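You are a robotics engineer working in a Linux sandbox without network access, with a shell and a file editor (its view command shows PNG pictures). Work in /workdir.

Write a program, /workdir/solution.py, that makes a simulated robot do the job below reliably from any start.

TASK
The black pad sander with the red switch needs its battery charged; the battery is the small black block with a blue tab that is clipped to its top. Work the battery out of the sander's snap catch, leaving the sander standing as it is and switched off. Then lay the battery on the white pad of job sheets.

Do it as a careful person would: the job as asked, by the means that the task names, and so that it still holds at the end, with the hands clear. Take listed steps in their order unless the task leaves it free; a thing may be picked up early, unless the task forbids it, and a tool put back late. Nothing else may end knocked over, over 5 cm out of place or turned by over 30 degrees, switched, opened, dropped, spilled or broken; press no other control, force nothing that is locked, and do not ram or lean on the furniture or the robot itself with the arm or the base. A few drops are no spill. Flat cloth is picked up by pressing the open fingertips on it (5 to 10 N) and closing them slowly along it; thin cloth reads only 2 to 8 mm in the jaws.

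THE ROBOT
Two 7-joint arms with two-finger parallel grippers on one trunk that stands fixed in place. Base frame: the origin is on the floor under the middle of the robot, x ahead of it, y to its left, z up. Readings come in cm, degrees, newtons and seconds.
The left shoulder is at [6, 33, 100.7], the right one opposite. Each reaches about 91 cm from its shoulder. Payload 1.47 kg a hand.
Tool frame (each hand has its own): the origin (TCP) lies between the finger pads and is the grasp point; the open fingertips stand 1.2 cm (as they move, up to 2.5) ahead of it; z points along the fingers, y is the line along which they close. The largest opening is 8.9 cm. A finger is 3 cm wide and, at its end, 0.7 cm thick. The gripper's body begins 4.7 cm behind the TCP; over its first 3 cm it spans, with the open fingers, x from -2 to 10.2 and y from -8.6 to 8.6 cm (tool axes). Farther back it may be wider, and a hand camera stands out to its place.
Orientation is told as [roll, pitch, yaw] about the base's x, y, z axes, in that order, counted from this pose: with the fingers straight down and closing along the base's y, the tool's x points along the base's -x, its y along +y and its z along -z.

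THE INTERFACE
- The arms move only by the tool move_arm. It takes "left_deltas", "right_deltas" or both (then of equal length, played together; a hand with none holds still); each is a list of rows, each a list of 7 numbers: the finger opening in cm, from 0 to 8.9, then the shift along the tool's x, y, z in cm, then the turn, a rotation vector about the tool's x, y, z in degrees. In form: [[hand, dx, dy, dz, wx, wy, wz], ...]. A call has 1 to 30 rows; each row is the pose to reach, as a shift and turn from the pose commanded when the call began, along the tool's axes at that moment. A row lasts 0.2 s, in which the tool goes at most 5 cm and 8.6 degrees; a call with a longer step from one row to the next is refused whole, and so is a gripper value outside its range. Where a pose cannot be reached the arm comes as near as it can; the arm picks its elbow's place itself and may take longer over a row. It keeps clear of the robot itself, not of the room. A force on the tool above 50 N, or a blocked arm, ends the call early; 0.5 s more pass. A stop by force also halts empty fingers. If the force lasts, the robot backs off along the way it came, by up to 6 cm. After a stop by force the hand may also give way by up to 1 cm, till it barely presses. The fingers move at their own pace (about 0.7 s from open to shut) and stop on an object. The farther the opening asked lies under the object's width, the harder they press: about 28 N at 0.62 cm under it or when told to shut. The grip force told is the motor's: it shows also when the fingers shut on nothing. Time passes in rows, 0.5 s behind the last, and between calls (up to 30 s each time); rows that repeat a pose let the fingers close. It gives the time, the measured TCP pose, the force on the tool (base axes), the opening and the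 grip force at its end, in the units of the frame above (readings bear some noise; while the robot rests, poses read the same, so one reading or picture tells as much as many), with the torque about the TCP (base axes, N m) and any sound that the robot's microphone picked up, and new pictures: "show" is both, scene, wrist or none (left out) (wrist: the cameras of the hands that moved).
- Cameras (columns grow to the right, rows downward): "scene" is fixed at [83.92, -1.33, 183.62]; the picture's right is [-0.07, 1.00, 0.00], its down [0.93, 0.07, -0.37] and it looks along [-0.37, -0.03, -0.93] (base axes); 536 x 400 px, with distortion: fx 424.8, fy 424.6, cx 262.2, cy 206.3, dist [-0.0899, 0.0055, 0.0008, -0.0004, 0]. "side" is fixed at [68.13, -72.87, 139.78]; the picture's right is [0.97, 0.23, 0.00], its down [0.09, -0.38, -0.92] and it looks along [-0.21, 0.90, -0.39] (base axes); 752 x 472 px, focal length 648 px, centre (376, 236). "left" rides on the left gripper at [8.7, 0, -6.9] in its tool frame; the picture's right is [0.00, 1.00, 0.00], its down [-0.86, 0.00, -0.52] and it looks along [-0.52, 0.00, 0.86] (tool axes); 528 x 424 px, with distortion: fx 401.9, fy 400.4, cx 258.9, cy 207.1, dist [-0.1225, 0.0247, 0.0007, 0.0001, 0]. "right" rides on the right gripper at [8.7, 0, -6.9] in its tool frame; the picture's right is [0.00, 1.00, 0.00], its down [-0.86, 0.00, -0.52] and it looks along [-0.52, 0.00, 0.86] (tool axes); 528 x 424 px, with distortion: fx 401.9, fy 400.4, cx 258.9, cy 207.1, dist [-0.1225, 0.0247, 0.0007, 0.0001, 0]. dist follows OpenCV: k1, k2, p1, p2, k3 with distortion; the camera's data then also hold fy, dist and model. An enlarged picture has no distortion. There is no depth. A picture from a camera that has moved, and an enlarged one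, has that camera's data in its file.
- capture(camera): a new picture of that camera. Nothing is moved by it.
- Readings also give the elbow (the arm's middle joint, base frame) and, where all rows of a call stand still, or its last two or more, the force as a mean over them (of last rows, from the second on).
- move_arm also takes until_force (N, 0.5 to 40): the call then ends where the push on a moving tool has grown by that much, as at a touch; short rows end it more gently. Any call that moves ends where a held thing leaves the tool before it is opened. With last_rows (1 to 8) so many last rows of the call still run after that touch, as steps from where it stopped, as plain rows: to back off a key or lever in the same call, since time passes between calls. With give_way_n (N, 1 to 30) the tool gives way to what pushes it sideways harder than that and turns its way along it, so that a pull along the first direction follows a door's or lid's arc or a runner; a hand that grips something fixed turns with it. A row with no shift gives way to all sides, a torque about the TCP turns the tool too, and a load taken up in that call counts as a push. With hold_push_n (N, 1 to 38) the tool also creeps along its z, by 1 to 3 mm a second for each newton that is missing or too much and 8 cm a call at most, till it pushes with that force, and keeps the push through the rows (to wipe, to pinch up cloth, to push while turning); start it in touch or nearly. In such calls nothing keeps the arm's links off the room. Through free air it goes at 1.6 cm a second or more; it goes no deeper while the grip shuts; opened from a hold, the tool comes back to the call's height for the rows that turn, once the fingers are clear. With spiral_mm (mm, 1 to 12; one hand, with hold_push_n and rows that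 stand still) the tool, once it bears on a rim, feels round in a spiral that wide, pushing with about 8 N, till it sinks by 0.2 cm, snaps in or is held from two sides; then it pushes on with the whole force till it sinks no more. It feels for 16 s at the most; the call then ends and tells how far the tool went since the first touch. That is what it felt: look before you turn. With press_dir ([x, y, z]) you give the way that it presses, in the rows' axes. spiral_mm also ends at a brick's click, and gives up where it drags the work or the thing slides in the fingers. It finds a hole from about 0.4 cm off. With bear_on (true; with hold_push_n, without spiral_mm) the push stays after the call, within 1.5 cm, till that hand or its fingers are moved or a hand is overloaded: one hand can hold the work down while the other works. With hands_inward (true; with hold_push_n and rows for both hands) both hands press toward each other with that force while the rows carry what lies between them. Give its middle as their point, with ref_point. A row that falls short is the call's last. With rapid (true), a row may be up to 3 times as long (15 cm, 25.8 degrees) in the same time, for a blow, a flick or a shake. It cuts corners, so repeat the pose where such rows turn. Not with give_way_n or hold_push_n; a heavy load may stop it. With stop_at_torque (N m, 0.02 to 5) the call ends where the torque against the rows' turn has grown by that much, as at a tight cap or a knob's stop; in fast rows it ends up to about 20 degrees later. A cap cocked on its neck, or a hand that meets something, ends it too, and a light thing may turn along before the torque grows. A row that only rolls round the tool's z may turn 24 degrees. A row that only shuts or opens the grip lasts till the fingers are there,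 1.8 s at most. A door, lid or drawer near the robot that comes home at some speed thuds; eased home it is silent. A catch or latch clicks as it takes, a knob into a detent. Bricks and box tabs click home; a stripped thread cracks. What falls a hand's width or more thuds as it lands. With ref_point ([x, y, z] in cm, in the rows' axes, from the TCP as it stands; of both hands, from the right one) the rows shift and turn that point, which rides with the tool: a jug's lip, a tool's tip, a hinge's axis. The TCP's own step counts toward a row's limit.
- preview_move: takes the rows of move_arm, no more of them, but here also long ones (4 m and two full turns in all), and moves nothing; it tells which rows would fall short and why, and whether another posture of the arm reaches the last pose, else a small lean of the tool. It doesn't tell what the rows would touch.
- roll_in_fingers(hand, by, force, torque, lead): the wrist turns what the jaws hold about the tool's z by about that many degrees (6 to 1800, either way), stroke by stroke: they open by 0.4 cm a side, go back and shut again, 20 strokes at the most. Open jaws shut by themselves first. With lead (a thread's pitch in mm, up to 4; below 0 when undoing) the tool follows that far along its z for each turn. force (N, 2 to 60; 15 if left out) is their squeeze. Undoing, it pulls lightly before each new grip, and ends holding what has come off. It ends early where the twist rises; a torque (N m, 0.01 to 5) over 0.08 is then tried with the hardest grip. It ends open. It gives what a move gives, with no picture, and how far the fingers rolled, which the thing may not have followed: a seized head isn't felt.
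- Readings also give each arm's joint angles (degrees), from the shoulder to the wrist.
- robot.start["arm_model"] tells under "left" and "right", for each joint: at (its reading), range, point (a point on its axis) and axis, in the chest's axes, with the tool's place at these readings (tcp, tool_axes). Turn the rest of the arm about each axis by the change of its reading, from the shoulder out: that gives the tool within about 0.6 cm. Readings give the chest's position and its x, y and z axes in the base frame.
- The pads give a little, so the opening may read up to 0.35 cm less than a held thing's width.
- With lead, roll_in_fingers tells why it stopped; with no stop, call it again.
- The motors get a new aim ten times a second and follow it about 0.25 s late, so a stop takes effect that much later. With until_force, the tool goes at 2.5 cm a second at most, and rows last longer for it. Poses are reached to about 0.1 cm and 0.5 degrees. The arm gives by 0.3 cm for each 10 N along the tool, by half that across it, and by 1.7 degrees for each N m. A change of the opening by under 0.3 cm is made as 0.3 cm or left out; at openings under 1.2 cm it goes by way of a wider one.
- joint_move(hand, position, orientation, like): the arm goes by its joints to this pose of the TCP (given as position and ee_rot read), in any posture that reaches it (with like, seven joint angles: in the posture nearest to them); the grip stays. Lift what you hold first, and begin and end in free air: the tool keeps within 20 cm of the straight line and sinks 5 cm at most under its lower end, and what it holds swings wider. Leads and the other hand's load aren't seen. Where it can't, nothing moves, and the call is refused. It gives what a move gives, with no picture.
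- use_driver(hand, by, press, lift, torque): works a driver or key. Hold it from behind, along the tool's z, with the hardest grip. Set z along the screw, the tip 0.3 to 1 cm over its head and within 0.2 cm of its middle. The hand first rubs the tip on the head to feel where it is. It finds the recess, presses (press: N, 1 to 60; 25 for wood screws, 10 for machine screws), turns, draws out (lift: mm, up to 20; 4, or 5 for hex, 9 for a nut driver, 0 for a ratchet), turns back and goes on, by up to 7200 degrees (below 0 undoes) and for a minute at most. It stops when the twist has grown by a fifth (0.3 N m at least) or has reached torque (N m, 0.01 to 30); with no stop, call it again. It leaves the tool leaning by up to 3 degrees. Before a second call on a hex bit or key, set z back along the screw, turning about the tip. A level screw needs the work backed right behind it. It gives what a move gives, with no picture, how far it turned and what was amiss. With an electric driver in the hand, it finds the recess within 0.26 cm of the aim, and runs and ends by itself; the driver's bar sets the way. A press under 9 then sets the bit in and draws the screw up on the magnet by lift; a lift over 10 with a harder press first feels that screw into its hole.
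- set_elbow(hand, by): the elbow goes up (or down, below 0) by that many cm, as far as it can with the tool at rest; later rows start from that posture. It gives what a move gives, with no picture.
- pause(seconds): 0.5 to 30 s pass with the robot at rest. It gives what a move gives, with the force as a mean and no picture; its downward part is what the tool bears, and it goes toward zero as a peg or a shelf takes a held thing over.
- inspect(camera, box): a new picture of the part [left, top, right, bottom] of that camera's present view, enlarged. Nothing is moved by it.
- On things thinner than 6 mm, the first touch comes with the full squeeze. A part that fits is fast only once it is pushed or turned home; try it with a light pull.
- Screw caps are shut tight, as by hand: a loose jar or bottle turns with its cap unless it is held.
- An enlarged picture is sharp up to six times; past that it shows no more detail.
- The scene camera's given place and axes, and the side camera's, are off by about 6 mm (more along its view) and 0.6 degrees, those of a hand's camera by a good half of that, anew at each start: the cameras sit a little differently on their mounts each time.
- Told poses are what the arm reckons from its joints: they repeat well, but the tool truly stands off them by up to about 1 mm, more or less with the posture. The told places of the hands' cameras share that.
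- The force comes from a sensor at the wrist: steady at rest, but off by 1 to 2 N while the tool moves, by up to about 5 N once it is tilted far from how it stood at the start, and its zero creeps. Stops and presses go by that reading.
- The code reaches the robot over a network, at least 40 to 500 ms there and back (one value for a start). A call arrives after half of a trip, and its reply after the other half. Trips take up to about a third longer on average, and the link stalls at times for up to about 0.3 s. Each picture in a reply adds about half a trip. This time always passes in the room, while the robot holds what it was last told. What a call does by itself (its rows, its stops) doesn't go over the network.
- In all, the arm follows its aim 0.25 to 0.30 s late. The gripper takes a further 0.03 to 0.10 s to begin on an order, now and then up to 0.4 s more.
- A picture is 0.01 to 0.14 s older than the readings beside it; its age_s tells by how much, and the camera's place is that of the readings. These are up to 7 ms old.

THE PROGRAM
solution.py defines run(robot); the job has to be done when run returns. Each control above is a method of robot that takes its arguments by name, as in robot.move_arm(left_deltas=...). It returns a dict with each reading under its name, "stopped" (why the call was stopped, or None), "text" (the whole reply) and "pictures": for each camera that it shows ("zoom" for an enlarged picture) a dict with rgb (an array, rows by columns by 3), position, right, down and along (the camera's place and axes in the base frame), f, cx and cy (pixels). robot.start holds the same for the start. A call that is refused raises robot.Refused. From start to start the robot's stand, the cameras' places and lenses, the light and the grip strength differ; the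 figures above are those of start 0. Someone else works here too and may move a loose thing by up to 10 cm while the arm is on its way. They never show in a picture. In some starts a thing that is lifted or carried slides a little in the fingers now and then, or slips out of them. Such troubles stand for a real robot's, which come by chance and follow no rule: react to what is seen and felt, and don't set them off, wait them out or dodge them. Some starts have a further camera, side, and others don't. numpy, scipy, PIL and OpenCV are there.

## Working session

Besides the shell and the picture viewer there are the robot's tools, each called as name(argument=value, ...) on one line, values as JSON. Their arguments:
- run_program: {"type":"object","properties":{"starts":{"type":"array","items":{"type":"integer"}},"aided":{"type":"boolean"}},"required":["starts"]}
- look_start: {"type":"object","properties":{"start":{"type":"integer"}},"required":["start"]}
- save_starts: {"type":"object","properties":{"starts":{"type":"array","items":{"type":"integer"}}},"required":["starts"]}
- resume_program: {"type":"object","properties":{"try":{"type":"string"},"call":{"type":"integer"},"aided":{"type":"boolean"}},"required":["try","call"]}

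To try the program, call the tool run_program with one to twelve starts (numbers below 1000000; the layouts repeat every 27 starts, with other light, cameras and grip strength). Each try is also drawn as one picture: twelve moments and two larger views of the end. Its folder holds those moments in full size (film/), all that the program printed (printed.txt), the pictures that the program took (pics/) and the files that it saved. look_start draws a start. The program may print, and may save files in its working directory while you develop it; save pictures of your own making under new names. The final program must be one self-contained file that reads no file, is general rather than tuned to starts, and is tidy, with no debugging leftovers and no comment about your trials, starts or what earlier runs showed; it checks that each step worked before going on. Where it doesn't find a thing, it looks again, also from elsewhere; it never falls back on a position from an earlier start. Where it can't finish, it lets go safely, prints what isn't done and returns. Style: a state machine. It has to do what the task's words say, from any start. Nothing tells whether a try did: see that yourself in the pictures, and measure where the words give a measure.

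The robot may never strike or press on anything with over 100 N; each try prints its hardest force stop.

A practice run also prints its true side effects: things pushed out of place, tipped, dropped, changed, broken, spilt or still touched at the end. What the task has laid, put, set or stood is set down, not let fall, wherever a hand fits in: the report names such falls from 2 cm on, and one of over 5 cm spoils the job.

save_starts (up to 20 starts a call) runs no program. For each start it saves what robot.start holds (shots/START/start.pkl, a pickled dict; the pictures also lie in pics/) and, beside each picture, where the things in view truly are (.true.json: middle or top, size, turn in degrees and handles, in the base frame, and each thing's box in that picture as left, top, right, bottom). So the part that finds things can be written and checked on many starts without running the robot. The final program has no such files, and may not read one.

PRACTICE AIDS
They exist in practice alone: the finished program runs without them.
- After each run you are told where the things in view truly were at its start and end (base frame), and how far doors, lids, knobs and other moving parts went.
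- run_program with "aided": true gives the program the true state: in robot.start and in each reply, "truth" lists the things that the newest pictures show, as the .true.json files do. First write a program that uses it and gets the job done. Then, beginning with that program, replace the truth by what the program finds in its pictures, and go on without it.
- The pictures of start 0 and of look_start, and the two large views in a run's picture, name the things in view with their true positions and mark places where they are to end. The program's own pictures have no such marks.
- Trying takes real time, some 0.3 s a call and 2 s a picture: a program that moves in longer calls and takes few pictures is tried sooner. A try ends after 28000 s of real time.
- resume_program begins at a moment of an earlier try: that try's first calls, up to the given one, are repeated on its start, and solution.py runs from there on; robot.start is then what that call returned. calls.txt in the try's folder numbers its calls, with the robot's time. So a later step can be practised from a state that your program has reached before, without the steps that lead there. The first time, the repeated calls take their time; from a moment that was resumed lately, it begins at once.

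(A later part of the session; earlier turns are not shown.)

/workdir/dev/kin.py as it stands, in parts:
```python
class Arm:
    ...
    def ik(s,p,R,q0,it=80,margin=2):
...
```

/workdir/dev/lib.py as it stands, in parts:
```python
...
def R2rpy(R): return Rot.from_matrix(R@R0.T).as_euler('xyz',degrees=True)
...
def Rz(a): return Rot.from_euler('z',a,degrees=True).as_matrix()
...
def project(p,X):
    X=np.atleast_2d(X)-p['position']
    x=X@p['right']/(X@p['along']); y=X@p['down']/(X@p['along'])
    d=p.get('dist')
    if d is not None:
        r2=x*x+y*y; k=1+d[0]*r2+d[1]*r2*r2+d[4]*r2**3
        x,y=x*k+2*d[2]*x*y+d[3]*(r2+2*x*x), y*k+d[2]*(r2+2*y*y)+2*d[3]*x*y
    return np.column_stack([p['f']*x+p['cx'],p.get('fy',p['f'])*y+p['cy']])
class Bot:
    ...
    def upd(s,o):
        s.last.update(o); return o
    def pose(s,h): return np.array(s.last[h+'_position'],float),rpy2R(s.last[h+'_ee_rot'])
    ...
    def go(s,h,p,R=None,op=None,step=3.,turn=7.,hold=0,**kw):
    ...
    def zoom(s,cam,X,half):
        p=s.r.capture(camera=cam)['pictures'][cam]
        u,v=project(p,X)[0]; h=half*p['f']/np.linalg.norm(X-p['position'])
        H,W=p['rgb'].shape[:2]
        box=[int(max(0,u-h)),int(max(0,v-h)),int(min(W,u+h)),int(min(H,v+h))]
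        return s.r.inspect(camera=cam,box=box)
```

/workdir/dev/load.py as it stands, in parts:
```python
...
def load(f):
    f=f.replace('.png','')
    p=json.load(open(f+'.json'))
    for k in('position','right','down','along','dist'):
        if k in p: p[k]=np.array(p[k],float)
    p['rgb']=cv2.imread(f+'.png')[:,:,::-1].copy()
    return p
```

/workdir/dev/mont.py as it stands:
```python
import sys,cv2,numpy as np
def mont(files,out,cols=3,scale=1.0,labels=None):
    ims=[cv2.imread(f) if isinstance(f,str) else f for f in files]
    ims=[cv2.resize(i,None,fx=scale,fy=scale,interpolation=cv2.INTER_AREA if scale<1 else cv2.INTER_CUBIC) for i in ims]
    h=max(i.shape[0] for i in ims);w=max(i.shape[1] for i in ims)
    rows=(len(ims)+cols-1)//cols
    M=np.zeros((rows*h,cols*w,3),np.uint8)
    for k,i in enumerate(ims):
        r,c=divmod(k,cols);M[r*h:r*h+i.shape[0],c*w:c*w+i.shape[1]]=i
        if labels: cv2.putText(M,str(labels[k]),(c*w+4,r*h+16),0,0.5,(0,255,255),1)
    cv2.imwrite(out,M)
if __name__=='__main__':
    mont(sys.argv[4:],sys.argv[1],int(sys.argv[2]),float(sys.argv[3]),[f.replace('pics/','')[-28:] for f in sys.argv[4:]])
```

View /workdir/dev/m1.png

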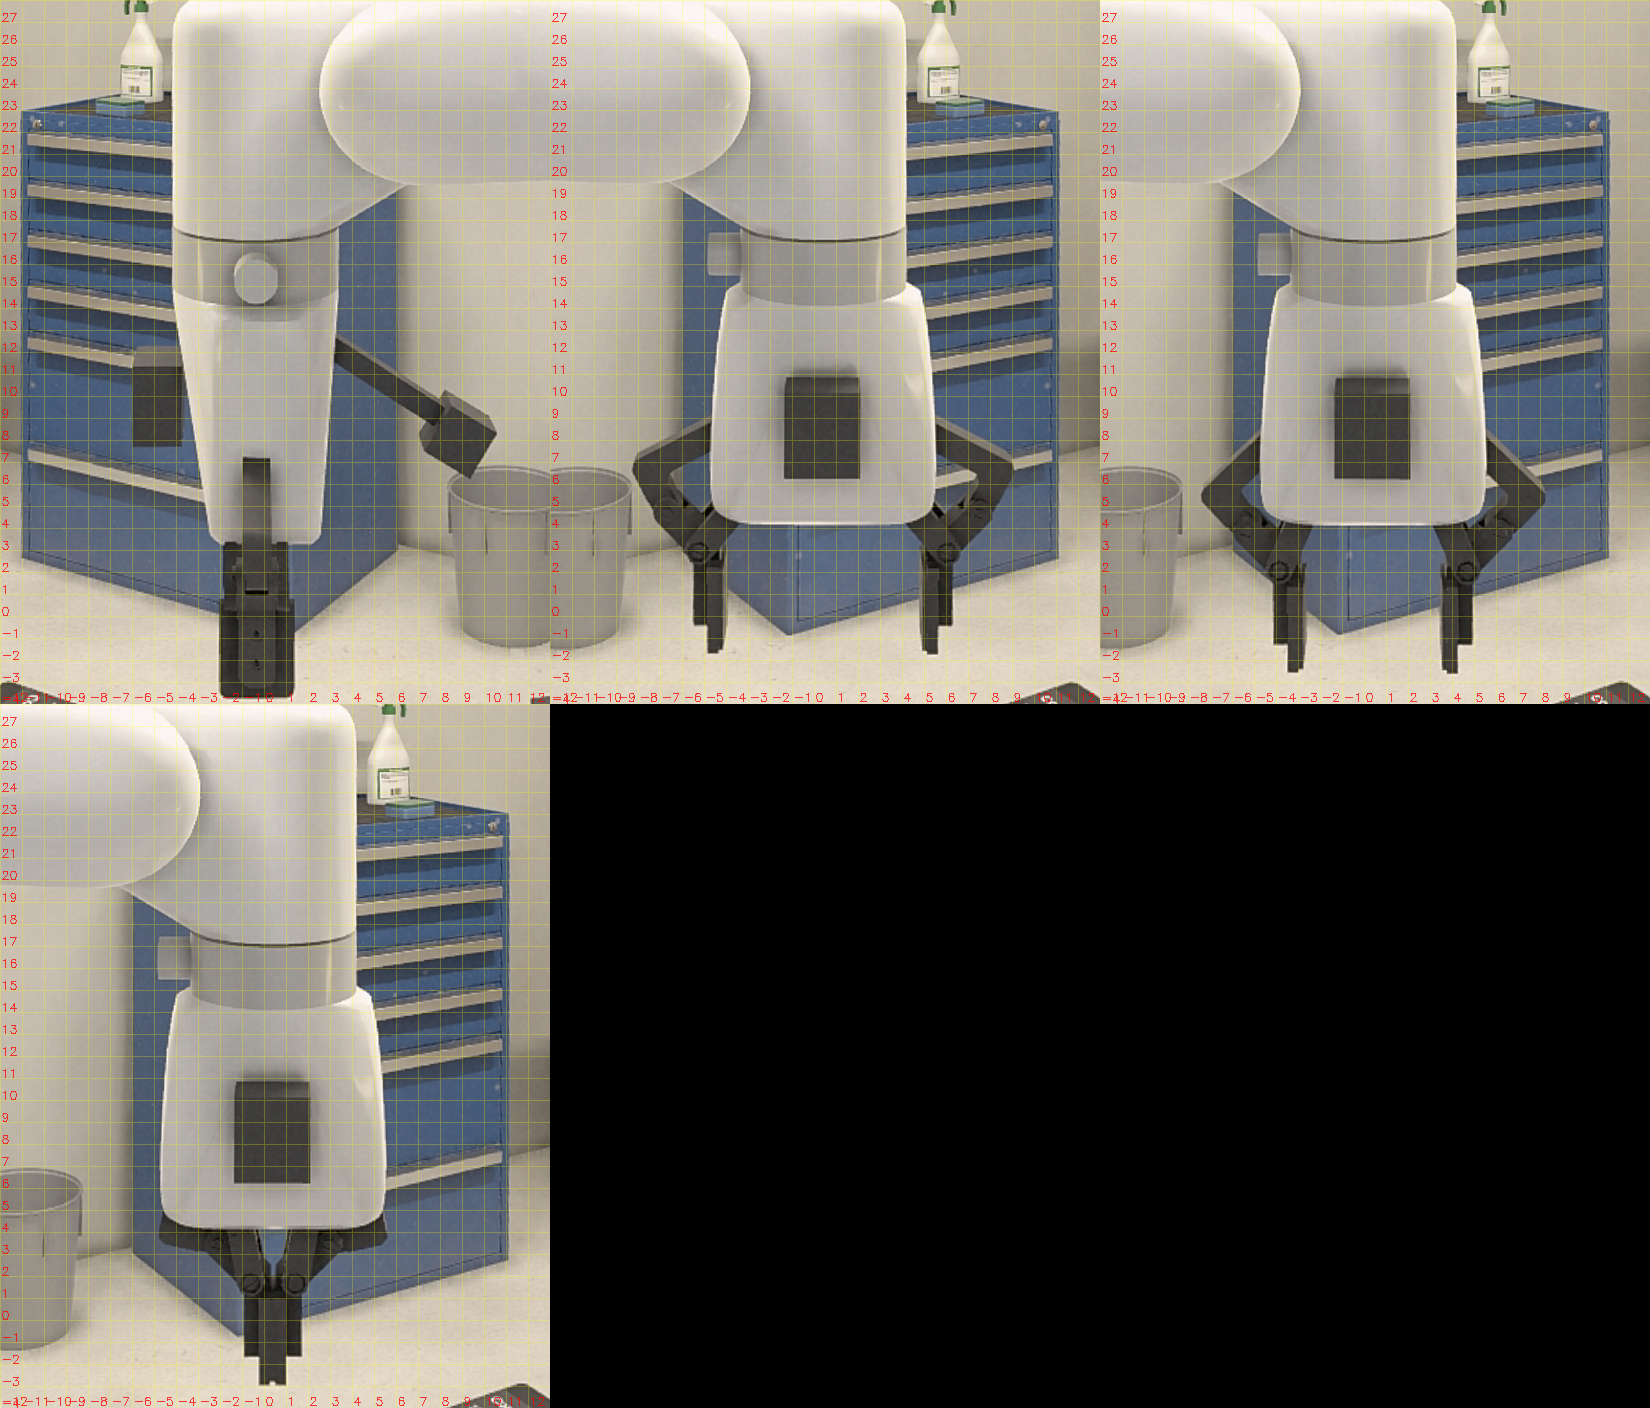

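```bash
cd /workdir; python3 - <<'E'
import sys; sys.path.insert(0,'dev')
from ortho import *
import json
np.set_printoptions(precision=2,suppress=True,linewidth=160)
errs={}
for n in range(27):
    s=pickle.load(open(f'shots/{n}/start.pkl','rb'))
    line=f'{n} '
    for c in('scene','side','right','left'):
        p=s['pictures'][c]
        T=json.load(open(f'shots/{n}/pics/000_{c}.true.json'))['things']
        sw=[t for t in T if t['name']=='sander switch']
        if sw and 'box' in sw[0]:
            b=sw[0]['box']; uv=project(p,np.array(sw[0]['centre']))[0]
            d=np.linalg.norm(p['position']-sw[0]['centre'])
            e=(np.array([b[0]+b[2],b[1]+b[3]])/2-uv)*d/p['f']
            line+=f'{c} {e} f={p["f"]} '
            errs.setdefault(c,[]).append(e)
    print(line)
for c,e in errs.items(): print(c,np.mean(e,0),np.std(e,0))
E
python3 dev/mont.py dev/m1.png 4 0.75 shots/{1,2,3,4,5,6,7,8}/pics/000_right.png shots/{1,2,3,4,5,6,7,8}/pics/000_left.png
```

```text
0 scene [ 0.18 -0.19] f=424.8 side [ 0.33 -0.03] f=648.4 right [-0.08  0.13] f=401.9 
1 scene [0.15 0.15] f=420.6 side [-0.15 -0.13] f=648.4 right [-0.23 -0.09] f=401.9 left [-0.36 -0.01] f=401.9 
2 scene [ 0.85 -0.04] f=423.7 side [-0.16  0.18] f=648.4 right [-0.1   0.23] f=401.9 
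3 scene [-0.14 -0.91] f=459.0 right [-0.3  0.2] f=401.9 
4 scene [0.27 0.76] f=442.2 side [-0.68  0.12] f=648.4 right [ 0.26 -0.37] f=401.9 
5 scene [-0.42  0.29] f=446.8 side [0.23 0.03] f=648.4 right [-0.05  0.27] f=401.9 left [0.1  0.11] f=401.9 
6 scene [-0.61  0.11] f=504.5 side [-0.71  0.32] f=648.4 
7 scene [0.32 0.13] f=413.4 side [-0.07  0.47] f=648.4 right [-0.65 -0.11] f=401.9 
8 scene [ 0.25 -0.48] f=427.3 side [-0.11 -0.32] f=648.4 right [ 0.13 -0.37] f=401.9 
9 scene [-0.82  0.62] f=450.8 side [0.2  0.55] f=648.4 right [-0.08 -0.07] f=401.9 
10 scene [-0.04 -1.16] f=504.5 side [-0.22 -0.14] f=648.4 right [ 0.22 -0.25] f=401.9 
11 scene [0.53 0.75] f=469.2 side [-0.18  0.04] f=648.4 right [ 0.46 -0.15] f=401.9 
12 scene [ 0.47 -0.14] f=504.5 side [-0.41 -0.34] f=648.4 right [-0.44  0.61] f=401.9 left [-0.66  1.01] f=401.9 
13 scene [-0.69 -0.15] f=465.1 side [0.12 0.28] f=648.4 right [ 0.35 -0.48] f=401.9 
14 scene [-0.74  0.08] f=440.4 side [-0.19  0.15] f=648.4 right [-0.22  0.89] f=401.9 
15 scene [-0.82  0.22] f=485.5 side [-0.46 -0.01] f=648.4 right [-0.16  0.51] f=401.9 
16 scene [-0.69 -0.48] f=504.5 side [0.19 0.11] f=648.4 right [-0.18  0.24] f=401.9 
17 scene [-0.92 -0.14] f=498.3 side [0.01 0.03] f=648.4 right [-0.51  0.01] f=401.9 
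18 scene [-0.57 -0.69] f=457.8 side [-0.35 -0.6 ] f=648.4 right [0.33 0.5 ] f=401.9 
19 scene [ 0.96 -0.98] f=470.9 side [-0.16  0.29] f=648.4 right [0.37 0.14] f=401.9 
20 scene [ 0.33 -0.31] f=422.7 side [ 0.15 -0.26] f=648.4 right [-0.41 -0.39] f=401.9 left [0.48 0.57] f=401.9 
21 scene [1.13 0.27] f=444.7 side [-0.09 -0.22] f=648.4 right [ 0.35 -0.05] f=401.9 left [-1.23 -0.09] f=401.9 
22 scene [0.13 0.  ] f=452.2 side [0.01 0.23] f=648.4 right [0.28 0.19] f=401.9 
23 scene [ 0.61 -1.13] f=454.4 side [ 0.26 -0.01] f=648.4 right [-0.47 -0.1 ] f=401.9 
24 scene [-0.19  0.56] f=498.9 side [-0.22  0.43] f=648.4 right [ 0.02 -0.14] f=401.9 left [-0.1  -0.73] f=401.9 
25 scene [0.46 0.88] f=504.5 side [ 0.21 -0.75] f=648.4 right [-0.    0.04] f=401.9 
26 scene [0.71 0.13] f=473.4 side [-0.55  0.38] f=648.4 right [-0.22  0.15] f=401.9 
scene [ 0.03 -0.07] [0.59 0.55]
side [-0.12  0.03] [0.28 0.31]
right [-0.05  0.06] [0.31 0.32]
left [-0.3   0.14] [0.55 0.54]
```

View /workdir/dev/m1.png

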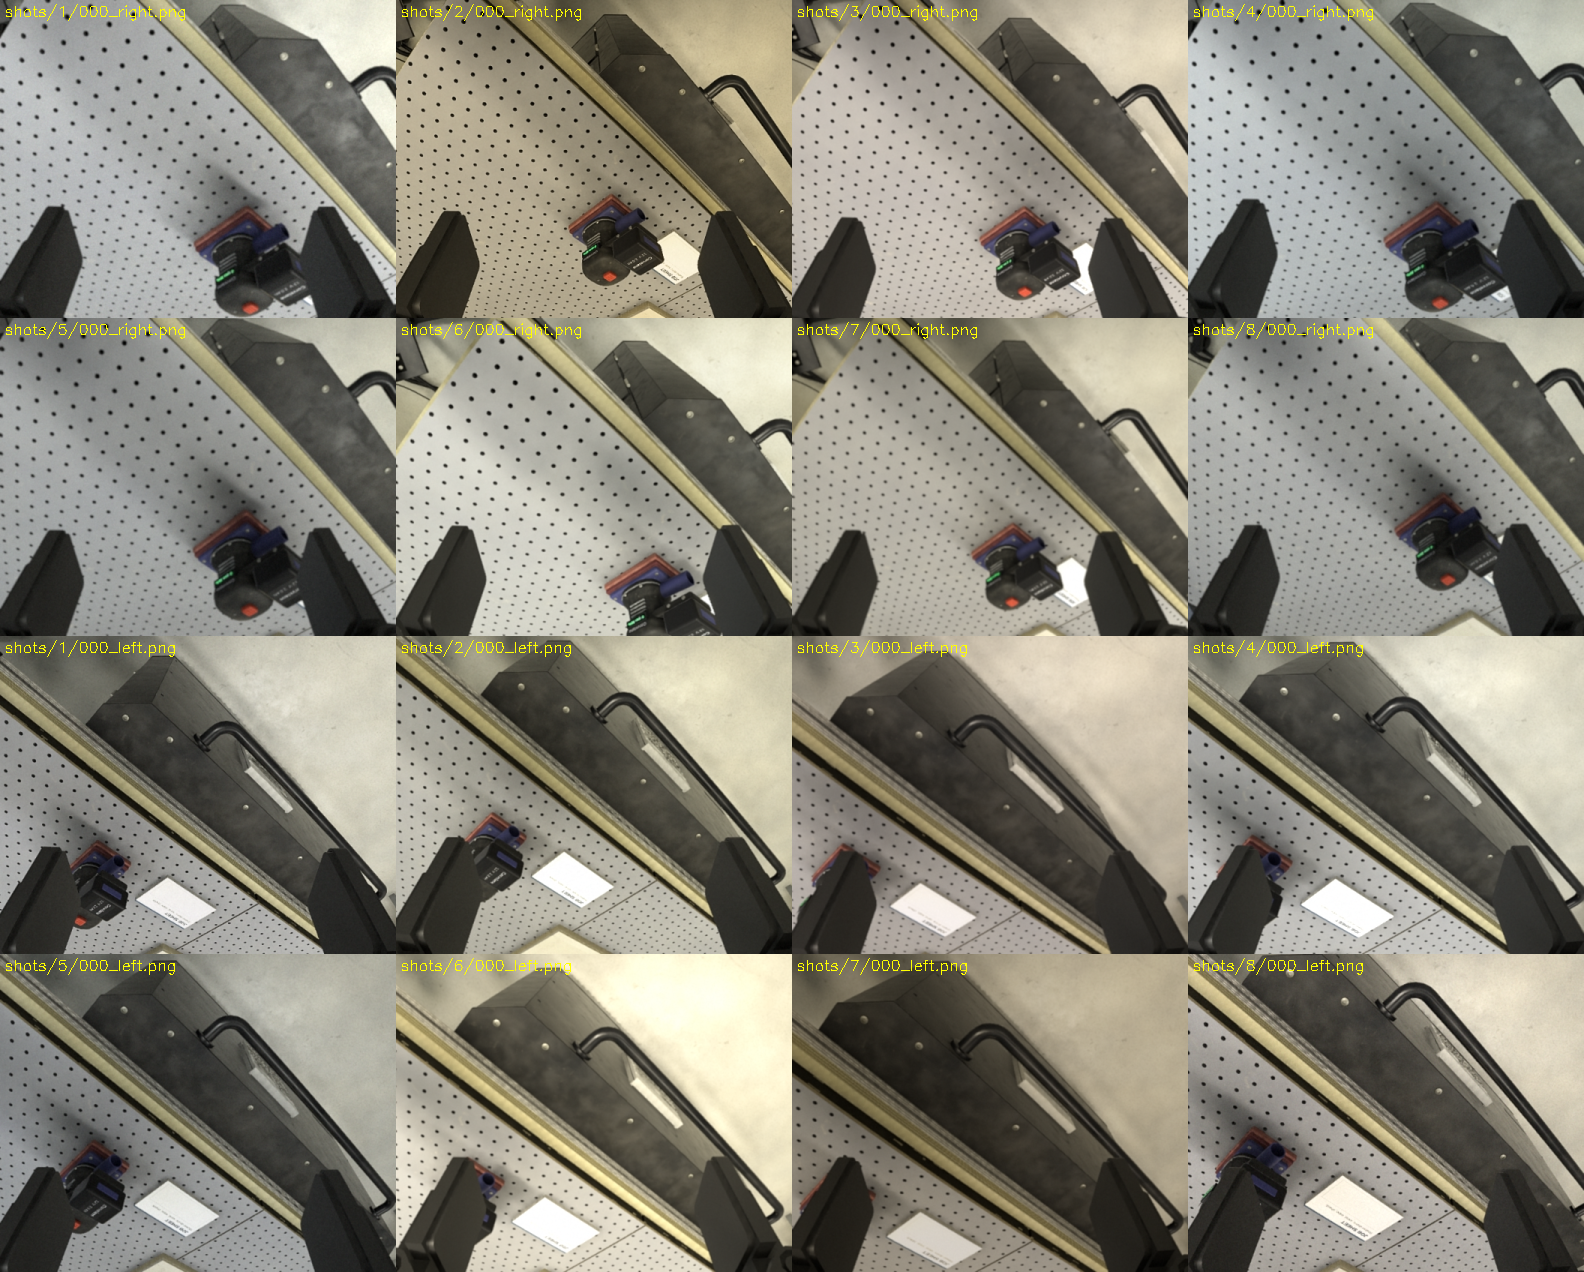

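```bash
cd /workdir; cat > dev/e5.py <<'E'
def holdR(yaw,tw,pitch,roll):
    return Rz(yaw+tw)@Rot.from_euler('x',roll,degrees=True).as_matrix()@Rot.from_euler('y',pitch,degrees=True).as_matrix()@np.diag([1.,-1,-1])
def run(robot):
    b=Bot(robot)
    def truth():
        o=robot.capture(camera='side'); return {t['name']:t for t in o['truth']}
    T=truth()
    first=True
    for tw,pitch,roll,zz in [(0,10,10,10.6),(0,10,18,10.8),(0,10,26,11.),(-15,10,20,10.8),(-20,15,30,11.2),(0,10,35,11.2)]:
        S=T['pad sander']; yaw=S['yaw']; O=np.array([*S['centre'][:2],92.])
        H=O+Rz(yaw)@[1.7,0,zz]; RH=holdR(yaw,tw,pitch,roll)
        if first:
            o=b.upd(robot.joint_move(hand='right',position=list(H-12*RH[:,2]),orientation=list(R2rpy(RH)),like=[52,27,-40,78,17,81,57])); first=False
        b.go('right',H-6*RH[:,2],RH)
        b.go('right',H,RH,step=1.,until_force=6)
        o=b.go('right',b.pose('right')[0],RH,op=0,hold=5,show='wrist')
        print('CASE',tw,pitch,roll,o['right_gripper_width'],o['right_mean force'],o['right_ft_torque'])
        b.zoom('side',H,10)
        T=truth(); print('   ',T['pad sander'],T['sander switch']['now'])
        b.go('right',H,RH,op=8.9,hold=4)
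        b.go('right',H-6*RH[:,2],RH)
        T=truth(); print('   ',T['pad sander'],T['sander switch']['now'])
E
cat dev/lib.py dev/kin.py dev/e5.py > solution.py
```

```text
(no output)
```

run_program(starts=[2], aided=true)

```text
start 2: the program ran to its end; ended at 63 s after 56 calls; force stops 0; side effects: none; picture: runs/007_start2/film.png
truly, at the start (base frame, cm): pad sander middle [59.0, -9.5, 98.1], turned -45.0 degrees; sander battery middle [55.6, -6.1, 103.4], turned -45.0 degrees; pad of job sheets middle [70.7, 4.3, 92.4], turned -135.0 degrees; sander switch middle [59.7, -10.2, 104.6], slid to 0.0 (shut 0.0, open 1.0)
truly, at the end (base frame, cm): pad sander middle [62.2, -6.7, 98.1], turned -43.0 degrees; sander battery middle [58.7, -3.4, 103.4], turned -43.0 degrees; pad of job sheets middle [70.7, 4.3, 92.4], turned -135.0 degrees; sander switch middle [62.9, -7.4, 104.6], slid to 0.0 (shut 0.0, open 1.0)
truly, parts that move: sander switch slides from 0 (shut) to 10 (open) mm: 0 at the start, 0 to 0 on the way, 0 at the end
 26.4, 47.8, 62.0]
right go [ 61.4  -9.6 103.2] [-30.9 -13.  122.6] -> [ 60.88 -10.22 104.51] [-30.9, -13.0, 122.5] F [-0.3, 0.0, 0.0] w 8.88 stop stopped in row 6 (right hand): the force on the tool changed by as much as was asked; the commanded pose now lies on the row's line, as far along as the tool got J [47.2, 4.4, -30.6, 110.1, 31.9, 42.5, 58.9]
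right go [ 60.88 -10.22 104.51] [-30.9 -13.  122.6] -> [ 60.91 -10.34 104.68] [-30.6, -12.9, 122.7] F [-2.2, -1.4, 2.5] w 5.88 stop None J [47.1, 4.5, -30.6, 109.6, 31.6, 43.3, 59.0]
CASE -20 15 30 5.88 [-1.83, -1.24, 2.47] [-0.18, 0.22, 0.04]
    {'name': 'pad sander', 'centre': [61.6, -7.4, 98.1], 'size': [14.4, 8.0, 12.3], 'yaw': -44.0, 'tilt': 0, 'foot_top_z': [92.0, 104.3]} -0.0
right go [ 61.4  -9.6 103.2] [-30.9 -13.  122.6] -> [ 61.39  -9.52 103.04] [-31.1, -12.9, 122.8] F [0.0, 0.0, 0.0] w 8.88 stop None J [46.9, 6.5, -29.9, 110.1, 34.4, 40.9, 57.0]
right go [ 59.43 -12.23 108.22] [-30.9 -13.  122.6] -> [ 59.41 -12.25 108.2 ] [-31.1, -12.9, 122.8] F [-0.1, 0.2, -0.1] w 8.88 stop None J [46.2, -1.5, -30.5, 110.4, 26.5, 46.5, 62.1]
    {'name': 'pad sander', 'centre': [61.6, -7.4, 98.1], 'size': [14.4, 8.0, 12.3], 'yaw': -44.0, 'tilt': 0, 'foot_top_z': [92.0, 104.3]} 0.0
right go [ 61.22 -11.74 108.04] [-35.4  -8.2 141.8] -> [ 61.24 -11.76 108.08] [-35.4, -8.2, 141.7] F [-0.2, -0.3, 0.4] w 8.88 stop None J [43.0, 5.0, -31.7, 103.5, 38.2, 53.9, 34.8]
right go [ 62.82  -8.58 103.2 ] [-35.4  -8.2 141.8] -> [ 62.82  -8.54 103.16] [-35.4, -8.2, 141.6] F [-0.3, 0.1, 0.1] w 8.88 stop None J [42.9, 11.6, -29.1, 103.7, 44.2, 48.3, 31.5]
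right go [ 62.82  -8.54 103.16] [-35.4  -8.2 141.8] -> [ 62.83  -8.66 103.08] [-35.3, -8.2, 141.5] F [-1.3, -2.3, 0.1] w 7.1 stop None J [42.9, 11.6, -29.1, 103.8, 44.1, 48.4, 31.6]
CASE 0 10 35 7.1 [-1.14, -2.19, 0.11] [-0.02, -0.06, 0.02]
    {'name': 'pad sander', 'centre': [62.2, -6.7, 98.2], 'size': [14.4, 8.0, 12.3], 'yaw': -43.0, 'tilt': 0, 'foot_top_z': [92.0, 104.3]} 0.0
right go [ 62.82  -8.58 103.2 ] [-35.4  -8.2 141.8] -> [ 62.85  -8.52 103.29] [-35.3, -8.2, 142.0] F [-0.3, 0.1, -0.1] w 8.88 stop None J [42.7, 11.8, -29.0, 103.2, 44.1, 49.0, 31.4]
right go [ 61.22 -11.74 108.04] [-35.4  -8.2 141.8] -> [ 61.11 -11.76 107.99] [-35.6, -8.0, 141.8] F [-0.4, 0.2, -0.3] w 8.88 stop None J [42.0, 4.5, -30.5, 104.3, 38.1, 53.3, 34.6]
    {'name': 'pad sander', 'centre': [62.2, -6.7, 98.1], 'size': [14.4, 8.0, 12.3], 'yaw': -43.0, 'tilt': 0, 'foot_top_z': [92.0, 104.3]} 0.0
```

```bash
cd /workdir/runs/007_start2; cut -c1-175 printed.txt | grep -v 'w 8.88 stop None'; cd pics;  python3 - <<'E'
import sys,glob; sys.path.insert(0,'/workdir/dev')
from mont import mont
import cv2,numpy as np
fs=sorted(glob.glob('*right.png'))[1:]
mont([(255*(cv2.imread(f)/255.)**.6).astype(np.uint8) for f in fs],'/workdir/dev/m1.png',3,1,fs)
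E
```

```text
right go [ 60.13 -10.68 102.62] [-10.2  -9.8 136.8] -> [ 60.11 -10.75 102.66] [-9.7, -10.0, 136.8] F [1.2, 0.3, 2.4] w 7.44 stop None J [44.3, 21.1, -33.9, 85.0, 26.0, 76.1, 5
CASE 0 10 10 7.44 [0.57, 0.08, 2.27] [-0.16, 0.26, 0.04]
    {'name': 'pad sander', 'centre': [59.1, -9.3, 98.1], 'size': [14.4, 8.0, 12.3], 'yaw': -45.0, 'tilt': 0, 'foot_top_z': [92.0, 104.3]} -0.0
    {'name': 'pad sander', 'centre': [59.1, -9.3, 98.1], 'size': [14.4, 8.0, 12.3], 'yaw': -45.0, 'tilt': 0, 'foot_top_z': [92.0, 104.3]} -0.0
right go [ 60.28 -10.53 102.79] [-18.3  -9.5 138.1] -> [ 60.28 -10.58 102.84] [-18.1, -9.7, 138.0] F [-1.4, -1.3, 0.3] w 7.55 stop None J [47.0, 15.3, -35.4, 94.5, 29.6, 65.7,
CASE 0 10 18 7.55 [-1.49, -1.29, 0.56] [-0.19, 0.24, 0.05]
    {'name': 'pad sander', 'centre': [59.4, -9.0, 98.1], 'size': [14.4, 8.0, 12.3], 'yaw': -45.0, 'tilt': 0, 'foot_top_z': [92.0, 104.3]} 0.0
    {'name': 'pad sander', 'centre': [59.4, -9.0, 98.1], 'size': [14.4, 8.0, 12.3], 'yaw': -45.0, 'tilt': 0, 'foot_top_z': [92.0, 104.3]} 0.0
right go [ 60.59 -10.35 102.99] [-26.3  -9.  139.4] -> [ 60.59 -10.41 103.06] [-26.6, -8.8, 139.1] F [-1.2, -2.5, 1.0] w 7.47 stop None J [46.5, 10.1, -33.3, 102.9, 33.7, 55.0
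CASE 0 10 26 7.47 [-1.49, -2.53, 0.92] [0.04, 0.01, 0.04]
    {'name': 'pad sander', 'centre': [59.8, -8.6, 98.1], 'size': [14.4, 8.0, 12.3], 'yaw': -45.0, 'tilt': 0, 'foot_top_z': [92.0, 104.3]} 0.0
right go [ 60.6 -10.2 103. ] [-26.3  -9.  139.4] -> [ 60.57 -10.11 102.94] [-26.1, -8.9, 139.5] F [-0.3, 0.0, 0.0] w 8.84 stop None J [46.4, 10.7, -33.1, 102.2, 33.7, 55.8, 41
right go [ 59.51 -12.77 108.31] [-26.3  -9.  139.4] -> [ 59.51 -12.71 108.29] [-26.4, -9.3, 139.4] F [-0.6, 0.2, -0.1] w 8.84 stop None J [45.2, 5.6, -34.1, 99.3, 29.5, 62.6, 
    {'name': 'pad sander', 'centre': [59.8, -8.6, 98.1], 'size': [14.4, 8.0, 12.3], 'yaw': -45.0, 'tilt': 0, 'foot_top_z': [92.0, 104.3]} 0.0
right go [ 59.77 -11.71 108.35] [-20.3  -9.4 123.5] -> [ 59.8  -11.73 108.41] [-20.6, -9.1, 123.5] F [-0.2, -0.1, 0.0] w 8.84 stop None J [48.2, 6.5, -33.6, 97.3, 20.7, 61.3, 
right go [ 61.   -9.8 102.8] [-20.3  -9.4 123.5] -> [ 60.97  -9.82 102.74] [-20.0, -9.5, 123.5] F [0.0, -0.2, 0.5] w 8.84 stop None J [47.3, 11.8, -31.8, 100.2, 25.2, 55.1, 63
right go [ 60.97  -9.82 102.74] [-20.3  -9.4 123.5] -> [ 60.95  -9.91 102.69] [-20.1, -9.7, 123.6] F [-1.5, -1.3, 0.0] w 7.99 stop None J [47.2, 11.8, -31.8, 100.3, 25.5, 55.1
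CASE -15 10 20 7.99 [-1.5, -1.3, 0.09] [-0.14, 0.14, 0.04]
    {'name': 'pad sander', 'centre': [60.2, -8.4, 98.1], 'size': [14.4, 8.0, 12.3], 'yaw': -45.0, 'tilt': 0, 'foot_top_z': [92.0, 104.3]} 0.0
    {'name': 'pad sander', 'centre': [60.2, -8.4, 98.1], 'size': [14.4, 8.0, 12.3], 'yaw': -45.0, 'tilt': 0, 'foot_top_z': [92.0, 104.3]} 0.0
right go [ 61.4  -9.6 103.2] [-30.9 -13.  122.6] -> [ 60.88 -10.22 104.51] [-30.9, -13.0, 122.5] F [-0.3, 0.0, 0.0] w 8.88 stop stopped in row 6 (right hand): the force on the
right go [ 60.88 -10.22 104.51] [-30.9 -13.  122.6] -> [ 60.91 -10.34 104.68] [-30.6, -12.9, 122.7] F [-2.2, -1.4, 2.5] w 5.88 stop None J [47.1, 4.5, -30.6, 109.6, 31.6, 43.3
CASE -20 15 30 5.88 [-1.83, -1.24, 2.47] [-0.18, 0.22, 0.04]
    {'name': 'pad sander', 'centre': [61.6, -7.4, 98.1], 'size': [14.4, 8.0, 12.3], 'yaw': -44.0, 'tilt': 0, 'foot_top_z': [92.0, 104.3]} -0.0
    {'name': 'pad sander', 'centre': [61.6, -7.4, 98.1], 'size': [14.4, 8.0, 12.3], 'yaw': -44.0, 'tilt': 0, 'foot_top_z': [92.0, 104.3]} 0.0
right go [ 62.82  -8.54 103.16] [-35.4  -8.2 141.8] -> [ 62.83  -8.66 103.08] [-35.3, -8.2, 141.5] F [-1.3, -2.3, 0.1] w 7.1 stop None J [42.9, 11.6, -29.1, 103.8, 44.1, 48.4,
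CASE 0 10 35 7.1 [-1.14, -2.19, 0.11] [-0.02, -0.06, 0.02]
    {'name': 'pad sander', 'centre': [62.2, -6.7, 98.2], 'size': [14.4, 8.0, 12.3], 'yaw': -43.0, 'tilt': 0, 'foot_top_z': [92.0, 104.3]} 0.0
    {'name': 'pad sander', 'centre': [62.2, -6.7, 98.1], 'size': [14.4, 8.0, 12.3], 'yaw': -43.0, 'tilt': 0, 'foot_top_z': [92.0, 104.3]} 0.0
```

View /workdir/dev/m1.png

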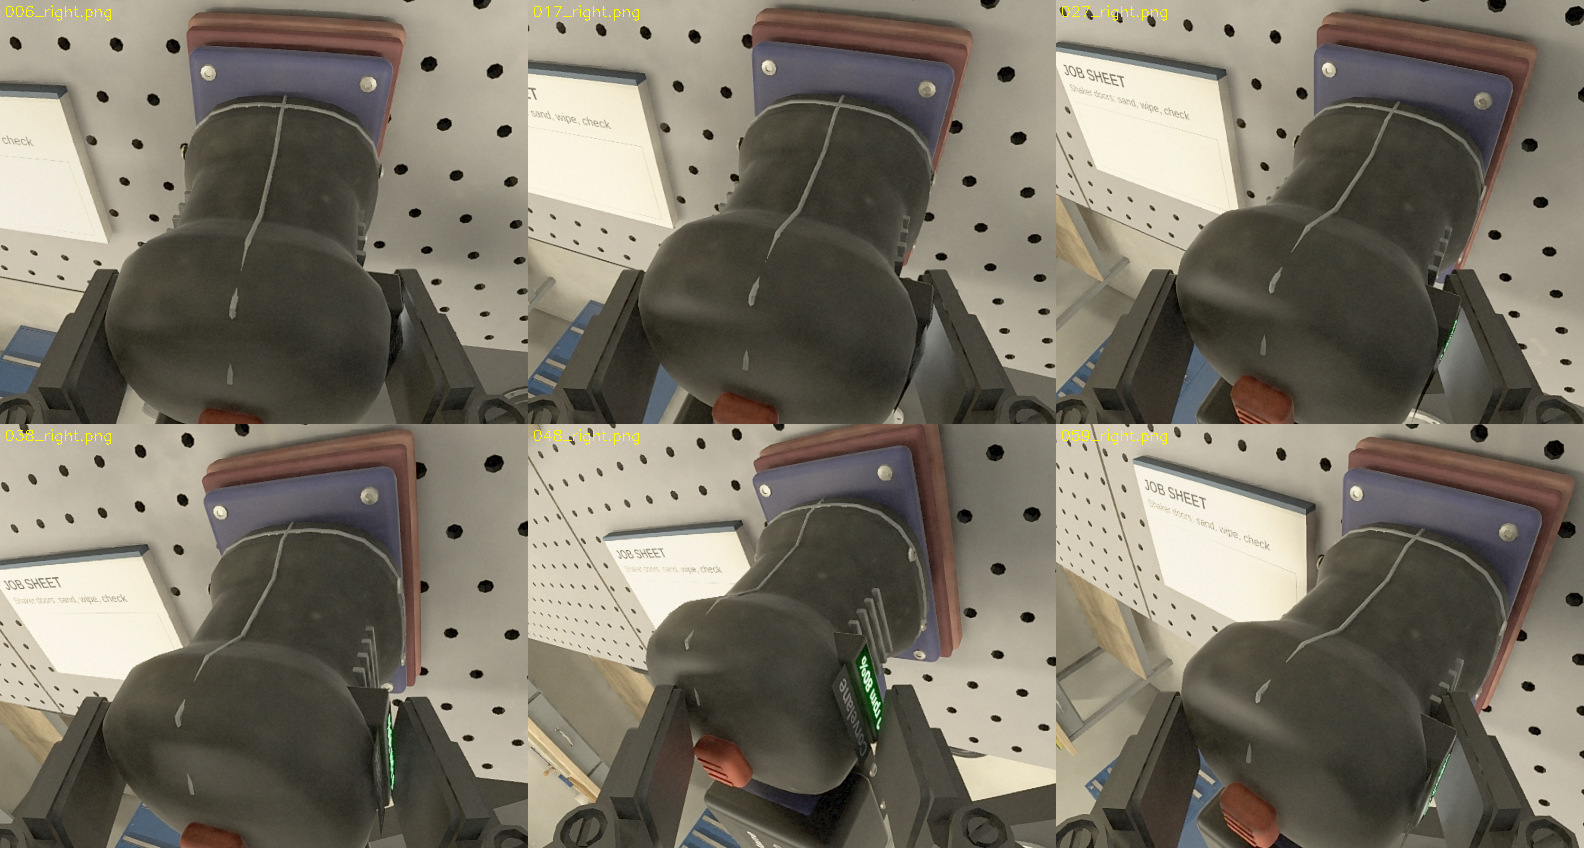

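```bash
cd /workdir; cat > dev/a1.py <<'E'
def Rx(a): return Rot.from_euler('x',a,degrees=True).as_matrix()
def Ry(a): return Rot.from_euler('y',a,degrees=True).as_matrix()
FWD=np.diag([1.,-1,-1])
def posture(arm,poses,q0):
    best=None
    for j7 in (0,90,180,270):
        q=np.array(q0,float); q[6]=(q[6]+j7+175)%360-175; q[6]=min(q[6],170); qs=[]
        for p,R in poses:
            q,e=arm.ik(p,R,q,margin=10)
            if e>0.1 or q[3]<35: break
            qs.append(q)
        else:
            c=np.abs(qs[0]-q0)[:6].sum()+max(0,abs(qs[0][6])-120)*3
            if best is None or c<best[0]: best=(c,qs[0])
    return None if best is None else best[1]
def run(robot):
    b=Bot(robot); log=[]; T={}; A={h:Arm(robot.start,h) for h in('left','right')}
    upd0=b.upd
    def upd(o):
        upd0(o)
        for t in o.get('truth',[]):
            old=T.get(t['name'])
            if old and (np.linalg.norm(np.array(old['centre'])-t['centre'])>0.35 or abs(old.get('yaw',0)-t.get('yaw',0))>1.5): print('   MOVED',o.get('time_s'),t['name'],old['centre'],t['centre'],t.get('yaw'),t.get('tilt'))
            T[t['name']]=t
        ex=[l for l in o['text'].split('\n') if not l.startswith(('left_','right_','time_s','chest','left joints','right joints'))]
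        if ex: print('   TEXT',ex)
        return o
    b.upd=upd
    upd(robot.start)
    def look(tag,cams=('scene','left','right')):
        pics={}
        for c in cams: pics[c]=upd(robot.capture(camera=c))['pictures'][c]
        log.append(dict(tag=tag,pics=pics,truth=dict(T),read={k:v for k,v in b.last.items() if k.startswith(('left_','right_','chest'))}))
        pickle.dump(dict(start={k:v for k,v in robot.start.items() if k!='pictures'},log=log),open('log.pkl','wb'))
    def frame():
        S=T['pad sander']; return np.array([*S['centre'][:2],S['foot_top_z'][0]]),S['yaw']
    def plan():
        O,yaw=frame()
        for roll in(6,10,14,18,22,26,30,35):
            RH=Rz(yaw)@Rx(roll)@Ry(10)@FWD; H=O+Rz(yaw)@[1.7,-.1,10]-.6*RH[:,2]
            qh=posture(A['right'],[(H-7*RH[:,2],RH),(H,RH)],A['right'].at)
            if qh is not None: break
        RG=Rz(yaw)@Ry(-55)@FWD; G=O+Rz(yaw)@[-5.0,0,12.4]
        qg=posture(A['left'],[(G-9*RG[:,2],RG),(G,RG)],A['left'].at)
        print('plan',roll,np.round(qh),np.round(qg))
        return H,RH,qh,G,RG,qg
    H,RH,qh,G,RG,qg=plan()
    Rl=Rz(frame()[1])@Rx(35)@Ry(10)@FWD; Pl=H-16*Rl[:,2]
    ql=posture(A['right'],[(Pl,Rl)],A['right'].at)
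    upd(robot.joint_move(hand='right',position=list(Pl),orientation=list(R2rpy(Rl)),like=list(ql)))
    upd(robot.joint_move(hand='left',position=list(G-12*RG[:,2]+[0,0,4]),orientation=list(R2rpy(RG)),like=list(qg)))
    print(b.last['left_joint angles'],b.last['right_joint angles'])
    look('far')
    for k in range(3):
        O0=frame()[0]
        H,RH,qh,G,RG,qg=plan()
        b.go('right',H-7*RH[:,2],RH); b.go('left',G-9*RG[:,2],RG)
        look('near')
        if np.linalg.norm(frame()[0]-O0)<.5: break
    b.go('right',H,RH,step=1.,until_force=6)
    b.go('right',b.pose('right')[0],RH,op=0,hold=5)
    look('held',('left','right'))
    O,yaw=frame(); G=O+Rz(yaw)@[-5.0,0,12.4]
    b.go('left',G,RG,step=1.,until_force=6)
    look('around',('left',))
    b.go('left',b.pose('left')[0],RG,op=0,hold=5)
    look('gripped',('left',))
    b.go('left',b.pose('left')[0]+[0,0,2.5],RG,step=.25,until_force=35)
    look('pulled',('left','right'))
    P=np.array(T['pad of job sheets']['centre']); 
    b.go('left',b.pose('left')[0]+Rz(yaw)@[1,12,-1],RG)
    b.go('right',b.pose('right')[0],RH,op=8.9,hold=4)
    b.go('right',H-7*RH[:,2],RH); b.go('right',Pl,Rl)
    for k in range(3):
        P=np.array(T['pad of job sheets']['centre']); D=P+[0,0,.4+2.7]+Rz(yaw)@[-.25,0,0]
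        b.go('left',D+[0,0,3],RG,hold=2)
        look('over')
        if np.linalg.norm(P-T['pad of job sheets']['centre'])<.5: break
    b.go('left',D+[0,0,-1],RG,step=.3,until_force=4)
    b.go('left',b.pose('left')[0],RG,op=8.9,hold=4)
    b.go('left',D-10*RG[:,2]+[0,0,5],RG)
    look('end')
    print('END',T['sander battery'],T['pad of job sheets'])
E
cat dev/lib.py dev/kin.py dev/a1.py > solution.py
```

```text
(no output)
```

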